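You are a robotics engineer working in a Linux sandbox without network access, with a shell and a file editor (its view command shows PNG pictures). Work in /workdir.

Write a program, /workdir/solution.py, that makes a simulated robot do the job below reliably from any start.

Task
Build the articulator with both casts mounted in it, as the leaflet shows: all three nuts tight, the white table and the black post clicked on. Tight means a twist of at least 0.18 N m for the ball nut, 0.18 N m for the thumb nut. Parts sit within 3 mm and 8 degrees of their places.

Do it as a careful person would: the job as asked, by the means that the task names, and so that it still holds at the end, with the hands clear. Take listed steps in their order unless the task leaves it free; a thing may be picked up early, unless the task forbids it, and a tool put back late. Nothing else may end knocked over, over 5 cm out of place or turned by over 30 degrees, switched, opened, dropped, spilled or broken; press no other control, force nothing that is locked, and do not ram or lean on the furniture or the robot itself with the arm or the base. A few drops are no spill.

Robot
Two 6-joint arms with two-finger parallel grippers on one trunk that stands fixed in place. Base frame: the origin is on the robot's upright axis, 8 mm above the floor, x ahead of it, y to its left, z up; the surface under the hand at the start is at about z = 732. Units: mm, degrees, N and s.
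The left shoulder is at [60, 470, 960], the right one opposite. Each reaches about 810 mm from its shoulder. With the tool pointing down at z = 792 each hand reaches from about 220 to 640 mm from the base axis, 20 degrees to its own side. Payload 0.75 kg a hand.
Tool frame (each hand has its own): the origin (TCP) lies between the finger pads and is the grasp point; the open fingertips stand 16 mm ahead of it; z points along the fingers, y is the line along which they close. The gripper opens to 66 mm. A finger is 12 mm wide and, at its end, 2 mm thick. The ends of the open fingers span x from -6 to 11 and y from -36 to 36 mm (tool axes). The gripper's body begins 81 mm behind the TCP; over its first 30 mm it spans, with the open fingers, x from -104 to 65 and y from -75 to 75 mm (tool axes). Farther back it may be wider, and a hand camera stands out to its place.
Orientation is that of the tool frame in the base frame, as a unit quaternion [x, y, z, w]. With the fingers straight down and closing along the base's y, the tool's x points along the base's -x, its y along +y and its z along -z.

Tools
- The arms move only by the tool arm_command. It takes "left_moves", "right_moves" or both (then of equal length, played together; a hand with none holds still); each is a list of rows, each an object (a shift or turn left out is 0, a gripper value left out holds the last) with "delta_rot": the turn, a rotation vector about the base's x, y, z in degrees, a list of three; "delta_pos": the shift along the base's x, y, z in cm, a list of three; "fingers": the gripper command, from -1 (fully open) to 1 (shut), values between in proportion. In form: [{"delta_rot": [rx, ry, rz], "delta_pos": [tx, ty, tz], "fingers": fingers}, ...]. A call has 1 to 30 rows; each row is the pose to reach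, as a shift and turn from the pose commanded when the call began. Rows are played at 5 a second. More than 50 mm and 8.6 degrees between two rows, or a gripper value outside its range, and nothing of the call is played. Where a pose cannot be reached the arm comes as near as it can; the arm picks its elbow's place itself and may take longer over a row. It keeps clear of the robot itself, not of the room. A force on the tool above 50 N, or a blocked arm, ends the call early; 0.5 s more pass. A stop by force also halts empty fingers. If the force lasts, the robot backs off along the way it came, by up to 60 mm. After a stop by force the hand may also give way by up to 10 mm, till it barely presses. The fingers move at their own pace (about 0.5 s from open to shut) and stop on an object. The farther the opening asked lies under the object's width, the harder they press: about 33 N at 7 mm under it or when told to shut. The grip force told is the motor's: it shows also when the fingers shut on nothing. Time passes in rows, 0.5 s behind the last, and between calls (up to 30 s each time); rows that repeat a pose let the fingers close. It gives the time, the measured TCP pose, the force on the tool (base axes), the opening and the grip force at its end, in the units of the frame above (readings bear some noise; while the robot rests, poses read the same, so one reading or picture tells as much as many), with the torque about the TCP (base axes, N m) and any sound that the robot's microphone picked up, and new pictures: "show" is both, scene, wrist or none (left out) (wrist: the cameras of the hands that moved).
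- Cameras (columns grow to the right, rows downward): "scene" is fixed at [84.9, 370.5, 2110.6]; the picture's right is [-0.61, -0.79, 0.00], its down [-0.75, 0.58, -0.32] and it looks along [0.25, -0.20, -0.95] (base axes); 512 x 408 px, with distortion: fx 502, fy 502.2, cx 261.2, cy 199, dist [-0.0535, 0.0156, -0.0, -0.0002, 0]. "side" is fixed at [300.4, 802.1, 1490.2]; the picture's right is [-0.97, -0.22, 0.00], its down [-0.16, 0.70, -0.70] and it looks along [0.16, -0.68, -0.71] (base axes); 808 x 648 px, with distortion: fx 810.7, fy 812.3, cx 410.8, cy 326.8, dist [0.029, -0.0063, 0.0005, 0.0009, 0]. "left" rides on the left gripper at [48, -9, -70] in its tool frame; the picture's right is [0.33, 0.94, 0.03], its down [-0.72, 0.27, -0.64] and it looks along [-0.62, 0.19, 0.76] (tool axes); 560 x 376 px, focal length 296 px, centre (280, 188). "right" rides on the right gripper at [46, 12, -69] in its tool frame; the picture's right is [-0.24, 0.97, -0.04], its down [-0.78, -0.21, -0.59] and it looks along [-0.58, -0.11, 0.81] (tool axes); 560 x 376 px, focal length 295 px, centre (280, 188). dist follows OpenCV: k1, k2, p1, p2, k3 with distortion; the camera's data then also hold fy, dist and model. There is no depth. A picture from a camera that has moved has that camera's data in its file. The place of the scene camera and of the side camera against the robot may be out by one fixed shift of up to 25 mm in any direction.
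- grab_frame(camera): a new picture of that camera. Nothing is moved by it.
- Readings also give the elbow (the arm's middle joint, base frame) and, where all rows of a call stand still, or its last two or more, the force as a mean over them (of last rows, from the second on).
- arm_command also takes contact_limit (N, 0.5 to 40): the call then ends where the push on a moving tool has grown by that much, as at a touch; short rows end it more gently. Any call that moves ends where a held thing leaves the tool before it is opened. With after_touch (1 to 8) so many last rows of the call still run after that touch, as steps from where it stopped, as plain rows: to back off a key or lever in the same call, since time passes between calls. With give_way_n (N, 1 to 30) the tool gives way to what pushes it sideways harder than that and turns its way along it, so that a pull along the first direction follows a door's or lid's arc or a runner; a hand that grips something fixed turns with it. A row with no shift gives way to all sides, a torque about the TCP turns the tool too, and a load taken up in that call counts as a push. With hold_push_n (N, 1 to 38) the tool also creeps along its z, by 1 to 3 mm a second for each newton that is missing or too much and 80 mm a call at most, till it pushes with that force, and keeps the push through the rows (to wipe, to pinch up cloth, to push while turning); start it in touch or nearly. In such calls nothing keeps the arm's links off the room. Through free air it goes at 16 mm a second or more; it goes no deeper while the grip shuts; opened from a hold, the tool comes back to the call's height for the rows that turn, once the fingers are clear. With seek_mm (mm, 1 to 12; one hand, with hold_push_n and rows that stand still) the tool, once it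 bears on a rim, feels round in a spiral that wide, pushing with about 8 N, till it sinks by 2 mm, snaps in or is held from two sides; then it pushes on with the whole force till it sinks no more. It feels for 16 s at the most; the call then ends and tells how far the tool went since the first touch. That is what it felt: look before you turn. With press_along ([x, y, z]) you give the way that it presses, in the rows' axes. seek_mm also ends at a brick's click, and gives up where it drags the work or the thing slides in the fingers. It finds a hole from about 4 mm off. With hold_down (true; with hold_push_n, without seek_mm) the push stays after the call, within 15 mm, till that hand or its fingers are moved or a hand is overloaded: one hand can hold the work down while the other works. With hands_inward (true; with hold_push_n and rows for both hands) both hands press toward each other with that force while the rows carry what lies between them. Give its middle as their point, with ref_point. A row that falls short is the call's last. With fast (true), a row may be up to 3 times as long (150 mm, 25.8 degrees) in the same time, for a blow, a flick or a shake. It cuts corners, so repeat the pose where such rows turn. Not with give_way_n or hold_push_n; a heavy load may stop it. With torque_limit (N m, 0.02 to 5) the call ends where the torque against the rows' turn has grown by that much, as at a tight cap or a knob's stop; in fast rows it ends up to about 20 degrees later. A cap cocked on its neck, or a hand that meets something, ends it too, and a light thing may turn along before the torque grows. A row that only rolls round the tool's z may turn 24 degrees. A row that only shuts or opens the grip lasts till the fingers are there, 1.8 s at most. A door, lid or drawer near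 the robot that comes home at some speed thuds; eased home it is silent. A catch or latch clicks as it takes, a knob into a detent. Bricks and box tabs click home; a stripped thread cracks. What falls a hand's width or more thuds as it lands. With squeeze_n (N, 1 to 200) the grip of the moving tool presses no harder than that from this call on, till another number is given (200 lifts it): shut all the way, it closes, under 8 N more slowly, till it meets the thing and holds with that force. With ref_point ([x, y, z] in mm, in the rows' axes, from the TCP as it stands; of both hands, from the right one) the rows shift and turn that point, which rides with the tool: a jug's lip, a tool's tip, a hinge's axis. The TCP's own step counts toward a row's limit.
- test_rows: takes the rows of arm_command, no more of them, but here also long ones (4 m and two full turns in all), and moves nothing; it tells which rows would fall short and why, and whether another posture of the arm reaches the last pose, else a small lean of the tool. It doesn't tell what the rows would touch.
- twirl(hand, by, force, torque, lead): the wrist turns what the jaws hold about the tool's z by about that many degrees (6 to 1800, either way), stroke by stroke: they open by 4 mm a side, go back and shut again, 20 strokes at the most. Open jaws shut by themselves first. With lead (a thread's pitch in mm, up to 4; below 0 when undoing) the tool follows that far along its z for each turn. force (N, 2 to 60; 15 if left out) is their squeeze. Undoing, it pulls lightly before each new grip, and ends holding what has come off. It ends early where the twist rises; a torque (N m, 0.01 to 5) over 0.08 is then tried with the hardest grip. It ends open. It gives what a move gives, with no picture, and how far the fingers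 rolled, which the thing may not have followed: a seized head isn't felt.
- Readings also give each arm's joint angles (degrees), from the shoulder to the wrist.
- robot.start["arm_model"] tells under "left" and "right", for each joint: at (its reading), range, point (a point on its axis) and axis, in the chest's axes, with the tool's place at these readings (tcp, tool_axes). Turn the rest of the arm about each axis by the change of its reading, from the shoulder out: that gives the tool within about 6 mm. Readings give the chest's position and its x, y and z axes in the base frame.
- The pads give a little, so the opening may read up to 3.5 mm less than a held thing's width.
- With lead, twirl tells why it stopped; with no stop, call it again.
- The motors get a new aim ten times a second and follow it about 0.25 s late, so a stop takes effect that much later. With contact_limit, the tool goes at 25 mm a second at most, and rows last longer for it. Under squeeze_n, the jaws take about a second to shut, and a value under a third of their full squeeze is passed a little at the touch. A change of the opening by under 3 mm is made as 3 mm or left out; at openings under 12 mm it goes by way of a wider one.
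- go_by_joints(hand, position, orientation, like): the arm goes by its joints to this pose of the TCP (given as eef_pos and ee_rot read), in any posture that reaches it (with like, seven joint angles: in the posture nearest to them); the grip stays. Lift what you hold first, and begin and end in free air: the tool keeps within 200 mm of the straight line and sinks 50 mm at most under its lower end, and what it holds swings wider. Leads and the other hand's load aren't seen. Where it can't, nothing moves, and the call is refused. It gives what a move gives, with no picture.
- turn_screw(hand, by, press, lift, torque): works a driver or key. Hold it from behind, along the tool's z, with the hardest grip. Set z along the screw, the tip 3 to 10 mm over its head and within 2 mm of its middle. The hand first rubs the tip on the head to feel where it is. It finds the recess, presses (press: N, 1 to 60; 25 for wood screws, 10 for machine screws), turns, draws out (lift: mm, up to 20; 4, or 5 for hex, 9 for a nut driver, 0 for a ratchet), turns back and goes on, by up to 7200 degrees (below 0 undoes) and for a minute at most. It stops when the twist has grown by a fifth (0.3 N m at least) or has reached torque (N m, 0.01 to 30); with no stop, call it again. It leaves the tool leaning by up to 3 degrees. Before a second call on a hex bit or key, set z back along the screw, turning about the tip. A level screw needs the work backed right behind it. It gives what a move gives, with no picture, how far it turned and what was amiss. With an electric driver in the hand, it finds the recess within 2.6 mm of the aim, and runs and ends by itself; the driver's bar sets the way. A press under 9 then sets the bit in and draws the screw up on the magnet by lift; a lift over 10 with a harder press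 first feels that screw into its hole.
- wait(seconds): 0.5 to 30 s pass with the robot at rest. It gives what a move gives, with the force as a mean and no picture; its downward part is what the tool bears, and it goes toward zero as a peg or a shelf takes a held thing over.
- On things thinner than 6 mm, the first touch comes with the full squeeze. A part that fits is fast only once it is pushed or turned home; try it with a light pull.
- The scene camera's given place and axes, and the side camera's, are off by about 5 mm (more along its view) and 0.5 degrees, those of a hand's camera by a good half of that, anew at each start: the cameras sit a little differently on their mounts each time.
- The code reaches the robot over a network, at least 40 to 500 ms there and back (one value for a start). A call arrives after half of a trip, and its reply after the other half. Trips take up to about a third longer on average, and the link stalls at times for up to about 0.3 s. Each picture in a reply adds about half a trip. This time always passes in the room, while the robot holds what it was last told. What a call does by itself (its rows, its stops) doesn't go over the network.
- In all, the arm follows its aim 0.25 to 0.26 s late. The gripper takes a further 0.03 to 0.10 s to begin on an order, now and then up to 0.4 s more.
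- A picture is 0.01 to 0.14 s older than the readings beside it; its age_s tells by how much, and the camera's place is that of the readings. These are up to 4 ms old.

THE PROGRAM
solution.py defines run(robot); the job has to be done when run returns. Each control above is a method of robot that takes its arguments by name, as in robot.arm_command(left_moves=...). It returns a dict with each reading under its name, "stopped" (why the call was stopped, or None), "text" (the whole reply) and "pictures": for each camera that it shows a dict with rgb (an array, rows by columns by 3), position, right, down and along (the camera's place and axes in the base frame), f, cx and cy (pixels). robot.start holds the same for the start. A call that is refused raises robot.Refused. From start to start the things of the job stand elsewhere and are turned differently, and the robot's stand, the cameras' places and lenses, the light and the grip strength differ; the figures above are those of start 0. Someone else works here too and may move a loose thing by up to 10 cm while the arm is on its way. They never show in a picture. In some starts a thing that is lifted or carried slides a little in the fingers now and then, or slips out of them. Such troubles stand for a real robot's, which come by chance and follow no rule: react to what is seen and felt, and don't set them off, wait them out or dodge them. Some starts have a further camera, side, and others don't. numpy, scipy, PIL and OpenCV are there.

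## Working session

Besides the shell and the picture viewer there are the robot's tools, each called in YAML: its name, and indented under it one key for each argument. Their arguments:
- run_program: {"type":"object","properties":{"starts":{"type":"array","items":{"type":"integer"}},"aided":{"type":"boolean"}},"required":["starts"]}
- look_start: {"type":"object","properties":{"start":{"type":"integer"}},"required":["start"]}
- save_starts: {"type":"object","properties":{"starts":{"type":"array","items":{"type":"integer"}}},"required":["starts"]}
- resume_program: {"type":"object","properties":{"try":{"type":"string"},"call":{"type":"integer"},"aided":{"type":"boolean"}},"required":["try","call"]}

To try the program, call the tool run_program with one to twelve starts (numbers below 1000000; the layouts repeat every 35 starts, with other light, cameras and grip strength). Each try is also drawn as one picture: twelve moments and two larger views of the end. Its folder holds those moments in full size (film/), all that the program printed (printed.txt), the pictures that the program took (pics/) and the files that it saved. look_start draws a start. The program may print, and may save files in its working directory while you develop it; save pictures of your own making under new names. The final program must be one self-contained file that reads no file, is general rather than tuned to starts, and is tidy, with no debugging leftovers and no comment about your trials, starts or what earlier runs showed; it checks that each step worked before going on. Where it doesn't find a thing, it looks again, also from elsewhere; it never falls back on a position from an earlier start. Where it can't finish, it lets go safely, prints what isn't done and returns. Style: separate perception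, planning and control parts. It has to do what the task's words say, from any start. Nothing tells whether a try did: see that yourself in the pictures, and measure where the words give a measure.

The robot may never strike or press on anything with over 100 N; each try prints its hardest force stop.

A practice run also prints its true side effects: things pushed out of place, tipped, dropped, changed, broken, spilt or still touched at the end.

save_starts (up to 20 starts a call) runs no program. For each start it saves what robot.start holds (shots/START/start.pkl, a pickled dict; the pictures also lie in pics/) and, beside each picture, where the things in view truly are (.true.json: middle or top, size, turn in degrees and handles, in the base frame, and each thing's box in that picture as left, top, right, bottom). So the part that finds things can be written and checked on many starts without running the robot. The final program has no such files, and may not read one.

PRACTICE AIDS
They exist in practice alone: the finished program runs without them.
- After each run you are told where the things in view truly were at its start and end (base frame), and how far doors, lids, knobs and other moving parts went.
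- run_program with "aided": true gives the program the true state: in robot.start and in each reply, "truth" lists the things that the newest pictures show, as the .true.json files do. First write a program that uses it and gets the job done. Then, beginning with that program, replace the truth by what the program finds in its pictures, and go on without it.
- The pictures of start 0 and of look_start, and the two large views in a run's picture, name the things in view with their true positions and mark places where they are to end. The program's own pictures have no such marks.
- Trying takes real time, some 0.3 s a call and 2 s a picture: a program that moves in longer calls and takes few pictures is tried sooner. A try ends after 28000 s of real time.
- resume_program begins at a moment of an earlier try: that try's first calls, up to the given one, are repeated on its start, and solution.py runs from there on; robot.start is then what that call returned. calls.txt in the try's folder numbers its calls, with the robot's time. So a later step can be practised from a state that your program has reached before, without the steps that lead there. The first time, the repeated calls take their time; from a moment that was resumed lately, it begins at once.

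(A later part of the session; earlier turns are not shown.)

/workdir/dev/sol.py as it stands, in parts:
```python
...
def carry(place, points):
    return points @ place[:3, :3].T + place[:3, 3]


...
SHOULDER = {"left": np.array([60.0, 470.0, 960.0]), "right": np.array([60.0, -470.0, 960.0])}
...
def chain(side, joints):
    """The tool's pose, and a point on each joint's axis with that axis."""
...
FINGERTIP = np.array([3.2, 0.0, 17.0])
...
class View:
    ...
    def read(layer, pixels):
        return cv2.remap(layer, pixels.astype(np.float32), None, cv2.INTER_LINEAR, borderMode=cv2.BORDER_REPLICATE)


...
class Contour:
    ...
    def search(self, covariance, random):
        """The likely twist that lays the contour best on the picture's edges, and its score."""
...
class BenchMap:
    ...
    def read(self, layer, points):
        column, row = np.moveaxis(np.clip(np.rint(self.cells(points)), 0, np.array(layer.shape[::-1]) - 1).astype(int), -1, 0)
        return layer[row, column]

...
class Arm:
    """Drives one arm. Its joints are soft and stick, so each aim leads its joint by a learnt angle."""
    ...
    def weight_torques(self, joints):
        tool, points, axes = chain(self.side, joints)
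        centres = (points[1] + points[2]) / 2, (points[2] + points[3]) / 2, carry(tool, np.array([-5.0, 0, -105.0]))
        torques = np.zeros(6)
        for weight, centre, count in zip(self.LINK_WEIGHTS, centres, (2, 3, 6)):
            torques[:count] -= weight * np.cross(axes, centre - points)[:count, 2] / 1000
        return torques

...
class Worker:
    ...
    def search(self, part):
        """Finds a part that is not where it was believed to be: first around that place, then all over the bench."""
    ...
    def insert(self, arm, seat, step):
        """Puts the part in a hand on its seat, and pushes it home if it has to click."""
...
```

```bash
cd /workdir; ls -d runs/034*; for s in 72 81 84 86 90; do ls runs/034_start$s 2>/dev/null | wc -l; done; free -m | head -2; dmesg 2>/dev/null | tail -3; W=150 ./lg 4_start83 0 80 "settle"; grep -c ASTRAY runs/034*/log.txt
```

```text
runs/034_start72
runs/034_start74
runs/034_start75
runs/034_start77
runs/034_start79
runs/034_start80
runs/034_start81
runs/034_start83
runs/034_start84
runs/034_start86
runs/034_start88
runs/034_start90
7
7
7
8
7
               total        used        free      shared  buff/cache   available
Mem:            3984         356        3554          13         310        3628
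 0 tour
 22 scale 0.957 bench 746.2 [-0.1 -0.1 -0.1 0.1 -1.9 0.8] [ 0.7 0.4 -0.3 -3. -0.9 2. ]
 22 DUMP == frame t 68.3 real 372
 22 pick left frame lean -30 tilt 0 q [ -38. 65. 43. -31. 64. -103.]
 24 look frame 0.22 bel (495 7 793.3) y146 t0 | d (-5 3 1.7) y146 t0
 25 look frame 0.15 bel (495 7 793.4) y146 t0 | d (-5 3 1.6) y146 t0
 27 shut 57.4 F(-6 4.9 3) T09 w56.6 tip(494.4 3.1 752)
 28 burden 7.4
 28 look frame 0.12 bel (492.6 9.1 802.6) y146 t1.5 | d (-5.6 3.9 1.4) y147 t2
 28 put_down
 29 !! stopped in row 6 (left hand): the arm was blocked; the commanded pose is now the measured one 
 29 TROUBLE the left arm was stopped: stopped in row 6 (left hand): the arm was blocked; the commanded pose is now the measured one
 29 recover
 30 put_down
 32 look frame 0.14 bel (511.4 -2.4 843.1) y-180 t1.4 | d (-6.4 3.4 0.9) y-179 t2
 33 look frame 0.11 bel (509.2 -3 810.9) y-180 t1 | d (-5.2 3 1.1) y-179 t1
 40 lower True (3.6 -1.2 1.3) lean -31 tilt -0 F(-12.4 10.1 -0.1) T0.16 w56.6 tip(511.7 -4.6 753.5)
 40 let_go
 43 look frame 0.19 bel (510.1 -0.2 793.4) y180 t0 | d (-5.1 3.2 1.6) y-180 t0
 43 DUMP == frame t 145.9 real 525
 43 pick left frame lean 22 tilt -0 q [-43. 63. 44. -12. 56. 31.]
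 45 look frame 0.15 bel (510.1 -0.2 793.5) y-180 t0 | d (-5.1 3.2 1.5) y-180 t0
 46 look frame 0.15 bel (510 -0.3 793.5) y-180 t0 | d (-5 3.3 1.5) y-180 t0
 51 shut 57.4 F(-6.2 8.3 4.4) T-0.18 w56.6 tip(511 -3.8 748.8)
 52 burden 7.4
 52 look frame 0.17 bel (505.6 4.6 797.4) y-180 t2.8 | d (-5.6 3.4 1.6) y-180 t3
 52 put_down
 53 !! stopped in row 6 (left hand): the arm was blocked; the commanded pose is now the measured one 
 53 TROUBLE the left arm was stopped: stopped in row 6 (left hand): the arm was blocked; the commanded pose is now the measured one
 53 recover
 54 put_down
 55 !! stopped in row 4 (left hand): the arm was blocked; the commanded pose is now the measured one 
 55 TROUBLE the left arm was stopped: stopped in row 4 (left hand): the arm was blocked; the commanded pose is now the measured one
 55 recover
 56 put_down
 57 !! stopped in row 4 (left hand): the arm was blocked; the commanded pose is now the measured one 
 57 TROUBLE the left arm was stopped: stopped in row 4 (left hand): the arm was blocked; the commanded pose is now the measured one
 57 recover
 58 put_down
 59 !! stopped in row 4 (left hand): the force on the tool passed its limit at 50 N (the readings are from after the stop); the commanded pose is now 
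 59 TROUBLE the left arm was stopped: stopped in row 4 (left hand): the force on the tool passed its limit at 50 N (the readings are from after the st
 59 recover
 60 put_down
 62 look frame 0.17 bel (490.5 52.2 837.4) y150 t4.2 | d (-5.5 2.8 0.6) y150 t4
 63 look frame 0.17 bel (491.4 51.2 807.2) y150 t1 | d (-5.4 2.8 0.8) y150 t1
 70 lower True (1.1 -1.3 0.7) lean 19 tilt 0 F(-9.6 6.5 0.4) T-0.12 w56.6 tip(487.6 47.7 749.4)
 70 let_go
 73 look frame 0.21 bel (488.7 51.1 793.7) y150 t0 | d (-5.7 2.9 1.3) y150 t0
 73 recover
 79 END 0 real 2235
runs/034_start72/log.txt:2
runs/034_start74/log.txt:1
runs/034_start75/log.txt:20
runs/034_start77/log.txt:9
runs/034_start79/log.txt:2
runs/034_start80/log.txt:2
runs/034_start81/log.txt:0
runs/034_start83/log.txt:0
runs/034_start84/log.txt:0
runs/034_start86/log.txt:1
runs/034_start88/log.txt:22
runs/034_start90/log.txt:2
```

```bash
cd /workdir && for s in 72 81 84 86 90; do echo "== $s: $(ls runs/034_start$s | tr '\n' ' ')"; tail -2 runs/034_start$s/log.txt | cut -c1-140; tail -1 runs/034_start$s/calls.txt | cut -c1-100; stat -c '%y' runs/034_start$s/log.txt; cat runs/034_start$s/printed.txt 2>/dev/null| tail -3; done; grep -h " scale " -A1 runs/034*/log.txt | grep DUMP; awk '$1>=27 && $1<=30 || $1>=52 && $1<=59' runs/034_start83/aims.txt
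```

```text
== 72: aims.txt log.txt pics printed.txt s22.pkl solution.py survey.pkl 
  22 scale 0.958 bench 742.0 [-0.7 -0.1  0.1  2.2 -1.2 -5.4] [ 0.   0.1 -0.   0.  -0.6  0.7]
  22 DUMP == frame t 64.4 real 491
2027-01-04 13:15:08.627816979 +0000
== 81: aims.txt log.txt pics printed.txt s22.pkl solution.py survey.pkl 
  22 scale 1.004 bench 735.5 [-0.5 -0.2  0.2  0.9 -1.3  0.5] [ 0.5  0.2 -0.1 -2.4  0.6  1. ]
  22 DUMP == frame t 65.7 real 2051
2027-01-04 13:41:56.451859964 +0000
== 84: aims.txt log.txt pics printed.txt s22.pkl solution.py survey.pkl 
  22 DUMP == frame t 66.7 real 2035
  22 pick right frame lean 15 tilt 0 q [ 47.  60.  50.   9.  58. -31.]
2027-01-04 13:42:17.983077467 +0000
== 86: aims.txt log.txt pics printed.txt s22.pkl solution.py survey.pkl w0023_0.pkl 
  22 DUMP == frame t 68.3 real 337
  22 pick right frame lean 0 tilt 0 q [ 41.  42.  83.   1.  54. 113.]
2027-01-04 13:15:25.063009437 +0000
== 90: aims.txt log.txt pics printed.txt s22.pkl solution.py survey.pkl 
  22 DUMP == column t 75.1 real 2182
  22 pick left column lean -8 tilt 0 q [ -35.   39.   84.   -8.   52. -137.]
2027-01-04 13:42:37.727078300 +0000
  22 DUMP == frame t 64.4 real 491
  22 DUMP == frame t 68.2 real 468
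 134 DUMP == frame t 499.9 real 2328
  22 DUMP == frame t 65.5 real 449
  22 DUMP == frame t 68.2 real 418
  22 DUMP == frame t 65.7 real 359
  22 DUMP == frame t 65.7 real 2051
  22 DUMP == frame t 68.3 real 372
  22 DUMP == frame t 66.7 real 2035
  22 DUMP == frame t 68.3 real 337
  22 DUMP == frame t 63.4 real 425
  22 DUMP == frame t 75.1 real 462
27 1 1 -37.8 64.58 42.11 -30.82 64.35 -103.08 -37.53 65.17 43.09 -31.31 64.11 -102.5 -6.0 4.9 3.0 -0.05 0.22 -0.09 0.0 113.0
28 1 1 -37.51 59.15 42.36 -30.42 66.84 -104.76 -37.49 64.01 43.5 -30.8 66.19 -104.0 16.3 -12.8 -12.3 0.01 -0.11 0.0 0.0 115.2
29 1 0 -37.5 62.61 42.41 -30.52 70.0 -106.5 -37.5 63.96 42.78 -30.31 70.0 -106.5 5.2 -3.5 -2.1 0.28 0.15 -0.15 7.41 117.3
30 1 1 -37.47 57.8 41.31 -30.74 72.03 -108.2 -37.49 62.08 41.8 -30.5 71.81 -108.1 1.5 -3.1 -9.2 -0.07 -0.23 0.12 7.41 119.6
52 1 1 -43.13 57.69 42.25 -10.48 59.25 29.47 -43.3 63.56 42.29 -10.3 59.61 29.2 12.3 -12.7 -12.7 -0.28 -0.3 0.06 0.0 166.9
53 1 0 -43.3 62.22 40.13 -9.18 64.55 27.3 -43.3 63.6 40.51 -9.1 64.61 27.3 1.4 -1.5 -1.4 0.22 0.24 -0.01 7.41 169.2
54 1 1 -43.25 57.2 39.0 -8.7 67.04 26.89 -43.33 63.48 40.4 -8.71 66.01 27.3 18.7 -18.6 -15.0 -0.39 -0.39 0.05 7.41 171.9
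55 1 0 -43.32 61.93 39.3 -8.08 69.64 26.4 -43.32 63.3 39.69 -8.01 69.68 26.4 -5.5 4.2 -1.5 0.25 0.23 -0.03 7.41 173.6
56 1 1 -43.27 57.05 37.99 -7.96 72.29 26.03 -43.32 63.2 39.7 -8.1 70.81 26.4 18.2 -17.4 -14.9 -0.27 -0.4 0.03 7.41 176.2
57 1 0 -43.33 61.85 38.0 -7.58 74.55 25.4 -43.33 63.21 38.38 -7.51 74.58 25.4 4.6 -5.3 -0.4 0.31 0.14 -0.02 7.41 178.0
58 1 1 -43.28 57.12 36.46 -7.49 77.38 25.05 -43.33 63.15 38.32 -7.51 76.2 25.4 19.5 -18.0 -15.5 -0.09 -0.19 -0.02 7.41 180.8
59 1 0 -43.31 61.42 38.42 -7.38 78.81 24.9 -43.31 62.77 38.8 -7.3 78.82 24.9 7.6 -6.8 -0.1 0.21 0.12 -0.03 7.41 182.5tail: cannot open 'runs/034_start72/calls.txt' for reading: No such file or directory
tail: cannot open 'runs/034_start81/calls.txt' for reading: No such file or directory
tail: cannot open 'runs/034_start84/calls.txt' for reading: No such file or directory
tail: cannot open 'runs/034_start86/calls.txt' for reading: No such file or directory
tail: cannot open 'runs/034_start90/calls.txt' for reading: No such file or directory
```

```bash
cd /workdir/dev && cat > /tmp/fr.py <<'E'
import sys; sys.path.insert(0,'/workdir/dev')
from sol import *
import glob,re
np.set_printoptions(precision=1,suppress=True,linewidth=250)
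for d in sorted(glob.glob('/workdir/runs/034*')):
    L=open(d+'/log.txt').read(); A=np.loadtxt(d+'/aims.txt'); m=re.search(r'(\d+) +DUMP == column',L); end=int(m[1]) if m else 99
    ns=[int(n) for n in re.findall(r'(\d+) +burden',L) if int(n)<end]
    if not ns: continue
    print(d[-7:])
    for r in A:
        if r[0]<=min(end,ns[0]+40) and (r[0] in ns or r[21]>0 and any(0<r[0]-n<4 for n in ns)):
            side='left' if r[1] else 'right'; a=Arm.__new__(Arm); a.side=side; q=r[9:15]; w=a.weight_torques(q); T,P,X=chain(side,q)
            rad=np.linalg.norm(carry(T,FINGERTIP)[:2]-SHOULDER[side][:2]); tq=X@r[18:21]+np.cross(X,T[:3,3]-P)@r[15:18]/1000
            print('  ',int(r[0]),'ok' if r[2] else 'STOP',q[1:3],'rad',round(rad),'own',round(w[1],1),'ext',tq[1:3],'lag',(q-r[3:9])[1:3],'burden',r[21])
E
python /tmp/fr.py; W=130 ../lg 4_start77 22 75 "settle\|look\|TROUBLE\|let_go" | cut -c1-100
```

```text
start74
   29 ok [39.  86.2] rad 473 own 7.5 ext [4.4 2.6] lag [3.5 0.4] burden 0.0
   32 ok [39.  82.8] rad 496 own 7.6 ext [-0.5 -0.7] lag [0.6 0.4] burden 4.68
start77
   30 ok [56.9 52. ] rad 564 own 9.0 ext [ 1.3 -3.5] lag [3.9 0.4] burden 0.0
   33 ok [33.4 91.4] rad 471 own 7.2 ext [-9.8 -5.4] lag [-1.4 -0.4] burden 2.15
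   55 ok [58.  50.6] rad 592 own 9.1 ext [5.5 2.7] lag [4.  0.1] burden 0.0
   58 ok [35.6 86.4] rad 472 own 7.4 ext [-9.6 -5. ] lag [-1.3 -0.9] burden 5.04
start79
   29 ok [31.9 99.8] rad 416 own 6.7 ext [4.9 2.6] lag [3.2 0.8] burden 0.0
   31 ok [34.2 91.8] rad 442 own 7.1 ext [ 1.  -0.2] lag [ 1.  -0.2] burden 5.85
   32 ok [37.6 92.5] rad 439 own 7.2 ext [1.  1.2] lag [1.1 0.1] burden 5.85
start80
   27 ok [57.3 52.5] rad 551 own 8.9 ext [6.8 2. ] lag [5.5 0.2] burden 0.0
   28 STOP [57.3 50.8] rad 540 own 8.9 ext [ 1.  -0.2] lag [1.3 0.4] burden 7.41
   29 ok [57.3 51.4] rad 533 own 8.9 ext [ 5.7 -1.1] lag [5.8 1.8] burden 7.41
   30 STOP [57.3 51.2] rad 519 own 8.8 ext [ 1.1 -0.3] lag [1.3 0.3] burden 7.41
   54 ok [48.8 67.4] rad 551 own 8.4 ext [6.7 3.4] lag [4.1 1.2] burden 0.0
   56 ok [60.7 39.5] rad 573 own 9.2 ext [2.2 2. ] lag [0.8 1.2] burden 7.1
   57 ok [63.3 40.2] rad 572 own 9.2 ext [4.4 5.2] lag [1.1 1.1] burden 7.1
start83
   28 ok [64.  43.5] rad 624 own 9.3 ext [ 3.6 -1.7] lag [4.9 1.1] burden 0.0
   29 STOP [64.  42.8] rad 614 own 9.3 ext [ 0.4 -0.7] lag [1.4 0.4] burden 7.41
   30 ok [62.1 41.8] rad 618 own 9.3 ext [4.9 1.9] lag [4.3 0.5] burden 7.41
   52 ok [63.6 42.3] rad 637 own 9.5 ext [ 4.3 -0.9] lag [5.9 0. ] burden 0.0
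   53 STOP [63.6 40.5] rad 627 own 9.5 ext [0.8 0.2] lag [1.4 0.4] burden 7.41
   54 ok [63.5 40.4] rad 623 own 9.5 ext [ 3.9 -2.7] lag [6.3 1.4] burden 7.41
   55 STOP [63.3 39.7] rad 613 own 9.4 ext [2.5 2.6] lag [1.4 0.4] burden 7.41
start88
   29 ok [50.8 62.5] rad 551 own 8.6 ext [4.1 2. ] lag [3.4 1.4] burden 0.0
   32 ok [49.8 60.6] rad 552 own 8.7 ext [-0.6 -1. ] lag [0.5 0.8] burden 4.26
 22 scale 1.032 bench 736.6 [-0.6 0.4 -0.8 3.4 4.3 3.4] [-0.8 -0.2 0.1 3.3 0.7 2.9]
 22 DUMP == frame t 65.5 real 449
 22 pick right frame lean 0 tilt 0 q [47. 59. 53. -3. 68. 39.]
 29 shut 61.6 F(1 -0.2 -0.5) T01 w59.3 tip(447.7 -63.6 737.3)
 30 burden 2.2
 30 put_down
 33 ASTRAY right [-0.1 2.2 0.5 0.5 -0. -0.3] [-0. -0.3 -0.1 -0. -0. 0.1] [ 55. 33. 91. -5. 52. -52.]
 34 !! stopped in row 9 (right hand): the force on the tool passed its limit at 50 N (the readings a
 34 recover
 35 put_down
 44 lower True (-0.8 -1.1 0.5) lean -13 tilt 0 F(-6.9 -8.9 6.1) T07 w59.3 tip(459.2 -33.5 736.7)
 47 ASTRAY right [ 0.1 0.4 -1. 0.1 0.6 -0.1] [-0. 0. -0.4 0. 0.2 -0.2] [ 54. 50. 61. -16. 61. -125.]
 47 DUMP == frame t 168.7 real 2124
 47 pick right frame lean -8 tilt 0 q [ 51. 60. 51. -10. 63. -130.]
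 54 shut 61.6 F(-12.1 -13.9 2.8) T0.04 w59.3 tip(458.7 -32.5 741.5)
 55 burden 5.0
 55 put_down
 58 ASTRAY right [-0.1 2.2 0.8 0.5 -0.4 -0.2] [-0. 0.1 0.3 0. -0.1 -0.1] [ 58. 36. 86. -11. 60. -47.
 59 !! stopped in row 7 (right hand): the force on the tool passed its limit at 50 N (the readings a
 59 recover
 60 put_down
 64 ASTRAY right [ 0.1 1.2 -1.5 0.1 1.3 -0.1] [0. 0. 0. 0. 0. 0.] [ 44. 50. 63. 10. 55. 124.]
 69 lower True (1.4 1.7 0.5) lean -16 tilt -0 F(-4.5 -3.8 2.3) T-0.16 w59.3 tip(461.4 -30.8 742.4)
 72 DUMP == frame t 257 real 2213
 72 pick right frame lean 8 tilt -0 q [ 46. 60. 51. 3. 63. -50.]
 74 ASTRAY right [-0.2 1.1 -3.1 0.4 3. -0.2] [ 0. -0.2 0.3 -0.1 -0.3 0.1] [ 46. 52. 56. 2. 65. -50.]
```

```bash
cd /workdir; W=125 ./lg 4_start77 72 175 "settle\|TROUBLE\|let_go\|hover\|insert\|burden\|^ bel\|shut" | head -42; grep -h ASTRAY runs/034_start{72,74,79,80,86,90}/log.txt | cut -c1-130;  grep -h ASTRAY runs/034_start88/log.txt | cut -c1-130 | head -12
```

```text
 72 look frame 0.17 bel (460.5 -36.7 787.4) y-180 t0 | d (4.5 -4.3 -0.4) y180 t0
 72 DUMP == frame t 257 real 2213
 72 pick right frame lean 8 tilt -0 q [ 46. 60. 51. 3. 63. -50.]
 74 ASTRAY right [-0.2 1.1 -3.1 0.4 3. -0.2] [ 0. -0.2 0.3 -0.1 -0.3 0.1] [ 46. 52. 56. 2. 65. -50.]
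 74 look frame 0.11 bel (460.7 -36.9 787.4) y-180 t0 | d (4.3 -4.1 -0.4) y180 t0
 75 look frame 0.09 bel (460.6 -37.1 787.3) y-180 t0 | d (4.4 -3.9 -0.3) y180 t0
 81 look frame 0.09 bel (459.7 -38.2 804.9) y180 t0.8 | d (5.3 -3.8 0.1) y180 t1
 81 put_down
 85 ASTRAY right [-0. 1.4 0.6 0.3 -0.1 0. ] [ 0. -0. 0.1 -0. -0. 0. ] [ 57. 36. 87. -10. 60. 132.]
 85 look frame 0.06 bel (337.4 -105 835.2) y15 t13.9 | d (3.6 -3 -1.2) y15 t14
 86 !! stopped in row 12 (right hand): the force on the tool passed its limit at 50 N (the readings are from after the stop);
 86 recover
 87 put_down
 89 look frame 0.07 bel (460.3 -30.9 828.9) y90 t0.5 | d (3.7 -4.1 -0.9) y90 t1
 90 look frame 0.09 bel (459 -32.7 798) y90 t1.7 | d (4 -3.3 0) y90 t1
 97 lower True (0.2 0.2 0.2) lean 20 tilt -1 F(-10.1 -12.4 1.4) T0.04 w59.3 tip(457.8 -32.1 741)
 100 look frame 0.14 bel (451.1 -32.2 787.2) y90 t0 | d (2.9 -2.8 -0.2) y90 t0
 100 DUMP == frame t 359.8 real 2315
 100 pick right frame lean 8 tilt 0 q [ 51. 59. 52. -10. 63. 50.]
 101 look frame 0.16 bel (450.8 -32.3 787.1) y90 t0 | d (3.2 -2.7 -0.1) y90 t0
 102 look frame 0.14 bel (450.8 -32.2 787) y90 t0 | d (3.2 -2.8 0) y90 t0
 108 look frame 0.13 bel (449.1 -33.4 807.1) y90 t0.4 | d (2.9 -2.6 -0.1) y90 t1
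 108 put_down
 111 look frame 0.08 bel (331.3 -99.5 823.2) y15 t1.6 | d (2.7 -2.5 -1.2) y15 t2
 112 look frame 0.07 bel (331 -101.6 792.7) y15 t0.5 | d (3 -3.4 -0.7) y15 t0
 115 lower True (1 1.5 1.2) lean 4 tilt 1 F(-4.2 -5.4 4.4) T01 w59.3 tip(331.3 -99.7 740.2)
 118 look frame 0.10 bel (331.1 -100.9 787.2) y16 t0 | d (3.9 -2.1 -0.2) y15 t0
 118 DUMP == column t 434.2 real 2438
 118 pick left column lean 0 tilt 0 q [ -63. 58. 46. -3. 73. -127.]
 120 look column -0.26 bel (317.3 -53.2 769.9) y-0 t0 | d (34.7 49.2 0.1) y7 t0
 120 search
 124 found 1.5483716202327158 bel (346.9 -1.3 769.8) y1 t0 | d (5.1 -2.7 0.2) y7 t0
 124 recover
 129 DUMP == column t 472.6 real 2464
 129 pick left column lean 0 tilt 0 q [-58. 50. 60. -3. 66. 12.]
 130 look column -0.10 bel (346.9 -1.3 769.8) y1 t0 | d (5.1 -2.7 0.2) y7 t0
 130 search
 134 found 0.9965158668023552 bel (347.5 -1.2 769.8) y0 t0 | d (4.5 -2.8 0.2) y7 t0
 135 look column -0.10 bel (347.5 -1.2 769.8) y0 t0 | d (4.5 -2.8 0.2) y7 t0
 136 look column -0.10 bel (347.5 -1.2 769.8) y0 t0 | d (4.5 -2.8 0.2) y7 t0
 136 search
 140 found 1.0382246898389886 bel (347.4 -1 769.9) y0 t0 | d (4.6 -3 0.1) y7 t0
  17  ASTRAY right [-0.2  0.3 -1.2  0.2  0.6 -0.2] [ 0.  -0.1 -0.2  0.1  0.3 -0.2] [ 28.  35.  50. -14. 102. -64.]
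  18  ASTRAY right [-0.1 -0.6  1.4  0.2 -0.9 -0.4] [0. 0. 0. 0. 0. 0.] [ 11.  34.  54.  21. 114.  46.]
 747   ASTRAY left [ 0.1  0.8 -1.6 -0.5  0.9 -0.2] [-0.1 -0.1 -0.2  0.2 -0.   0.5] [ -59.   44.   30.   -0.  106. -137.]
 214  ASTRAY left [ 0.   1.1 -1.8  0.3  0.8 -0. ] [ 0.   0.1 -0.4 -0.2  0.7  0.2] [-68.  55.  51.   4.  73.  -9.]
 339  ASTRAY right [ 0.2  0.1 -0.1 -0.4  0.3  1.1] [-0.1 -0.1 -0.1  0.1  0.1  0.4] [ 54.  18. 117.  -1.  49.  71.]
  15  ASTRAY right [-0.1  0.5 -1.4  0.   0.8 -0.3] [-0.  -0.  -0.1  0.1  0.1 -0.1] [ 25.  32.  50. -29. 110. -73.]
 205   ASTRAY right [ 0.   0.   0.1 -0.1 -0.3  1.5] [-0.  -0.3 -0.2 -0.   0.2 -0.2] [64. 35. 67. -0. 79. 11.]
   9  ASTRAY left [ 0.1  0.4 -1.2 -0.1  0.7  0.6] [ 0.  -0.  -0.3 -0.   0.2  0. ] [-25.  32.  49.  29. 110.  73.]
   2  ASTRAY left [ 0.   0.4 -1.3  0.2  0.5 -0. ] [0. 0. 0. 0. 0. 0.] [-64.  31.  56.  -9. 106. -35.]
   7  ASTRAY left [-0.  -0.7  1.4  0.3 -0.4 -0.6] [ 0.  -0.3  0.5 -0.1 -0.2  0.2] [-28.  36.  47.  13. 103.  65.]
   4  ASTRAY left [-0.1  0.8 -2.1  0.2  1.1 -0.7] [-0.1 -0.  -0.1  0.1  0.  -0.1] [-31.  31.  51. -30.  96. -95.]
   7  ASTRAY left [-0.  -0.7  1.4  0.1 -0.2 -0.7] [ 0.  -0.1  0.4 -0.  -0.2  0.2] [-28.  36.  47.  13. 103.  65.]
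  60  ASTRAY right [-1.1  1.  -0.5  0.1 -0.2 -1.6] [ 0.  -0.4  0.2  0.1 -0.1  0.1] [ -0. -23. 122.  -1.  79.   2.]
  61  ASTRAY left [-0.1  0.5 -1.3  0.1  0.6  0.2] [-0.2  0.1 -0.3 -0.   0.  -0.1] [-28.  26.  97.   5.  80.  11.]
  69   ASTRAY left [ 0.2 -2.2  4.6 -0.4 -2.   0.9] [ 0.  -0.   0.2  0.1 -0.3  0. ] [ -58.   47.   41.  -13.   75. -150.]
  70  ASTRAY left [-0.2  0.3 -1.3  0.2  0.4 -0.3] [0. 0. 0. 0. 0. 0.] [ -58.   45.   52.  -14.   67. -147.]
  94   ASTRAY left [-0.2 -0.8  1.5  0.1 -1.2 -0.8] [ 0.1  0.1  0.3 -0.  -0.1  0.1] [-65.  55.  37.  21.  68. 123.]
 122   ASTRAY right [ 0.4  0.3 -0.7  0.2  0.7  1. ] [ 0.2  0.1 -0.6 -0.   0.4  0.2] [  43.   38.   65.   -1.   75. -166.]
 379   ASTRAY left [-0.1  0.4 -1.2  0.3  0.6 -0.2] [ 0.   0.1 -0.3  0.2  0.3 -0.3] [-49.  55.  48.  -9.  73.  56.]
 403   ASTRAY right [ 0.1  0.7 -1.4  0.1  0.8 -0.2] [ 0.1  0.1 -0.5  0.   0.   0.7] [  53.   55.   44.   -5.   89. -111.]
 414   ASTRAY right [-0.2 -0.8  2.1 -0.1 -1.5  0.2] [-0.1 -0.2  0.2 -0.   0.1  0. ] [  54.   61.   30.   -5.   98. -111.]
 428  ASTRAY right [ 0.1 -0.4  0.8  0.  -0.5 -0. ] [ 0.1 -0.3  0.6 -0.1 -0.4  0.2] [52. 53. 50. -3. 81. 68.]
```

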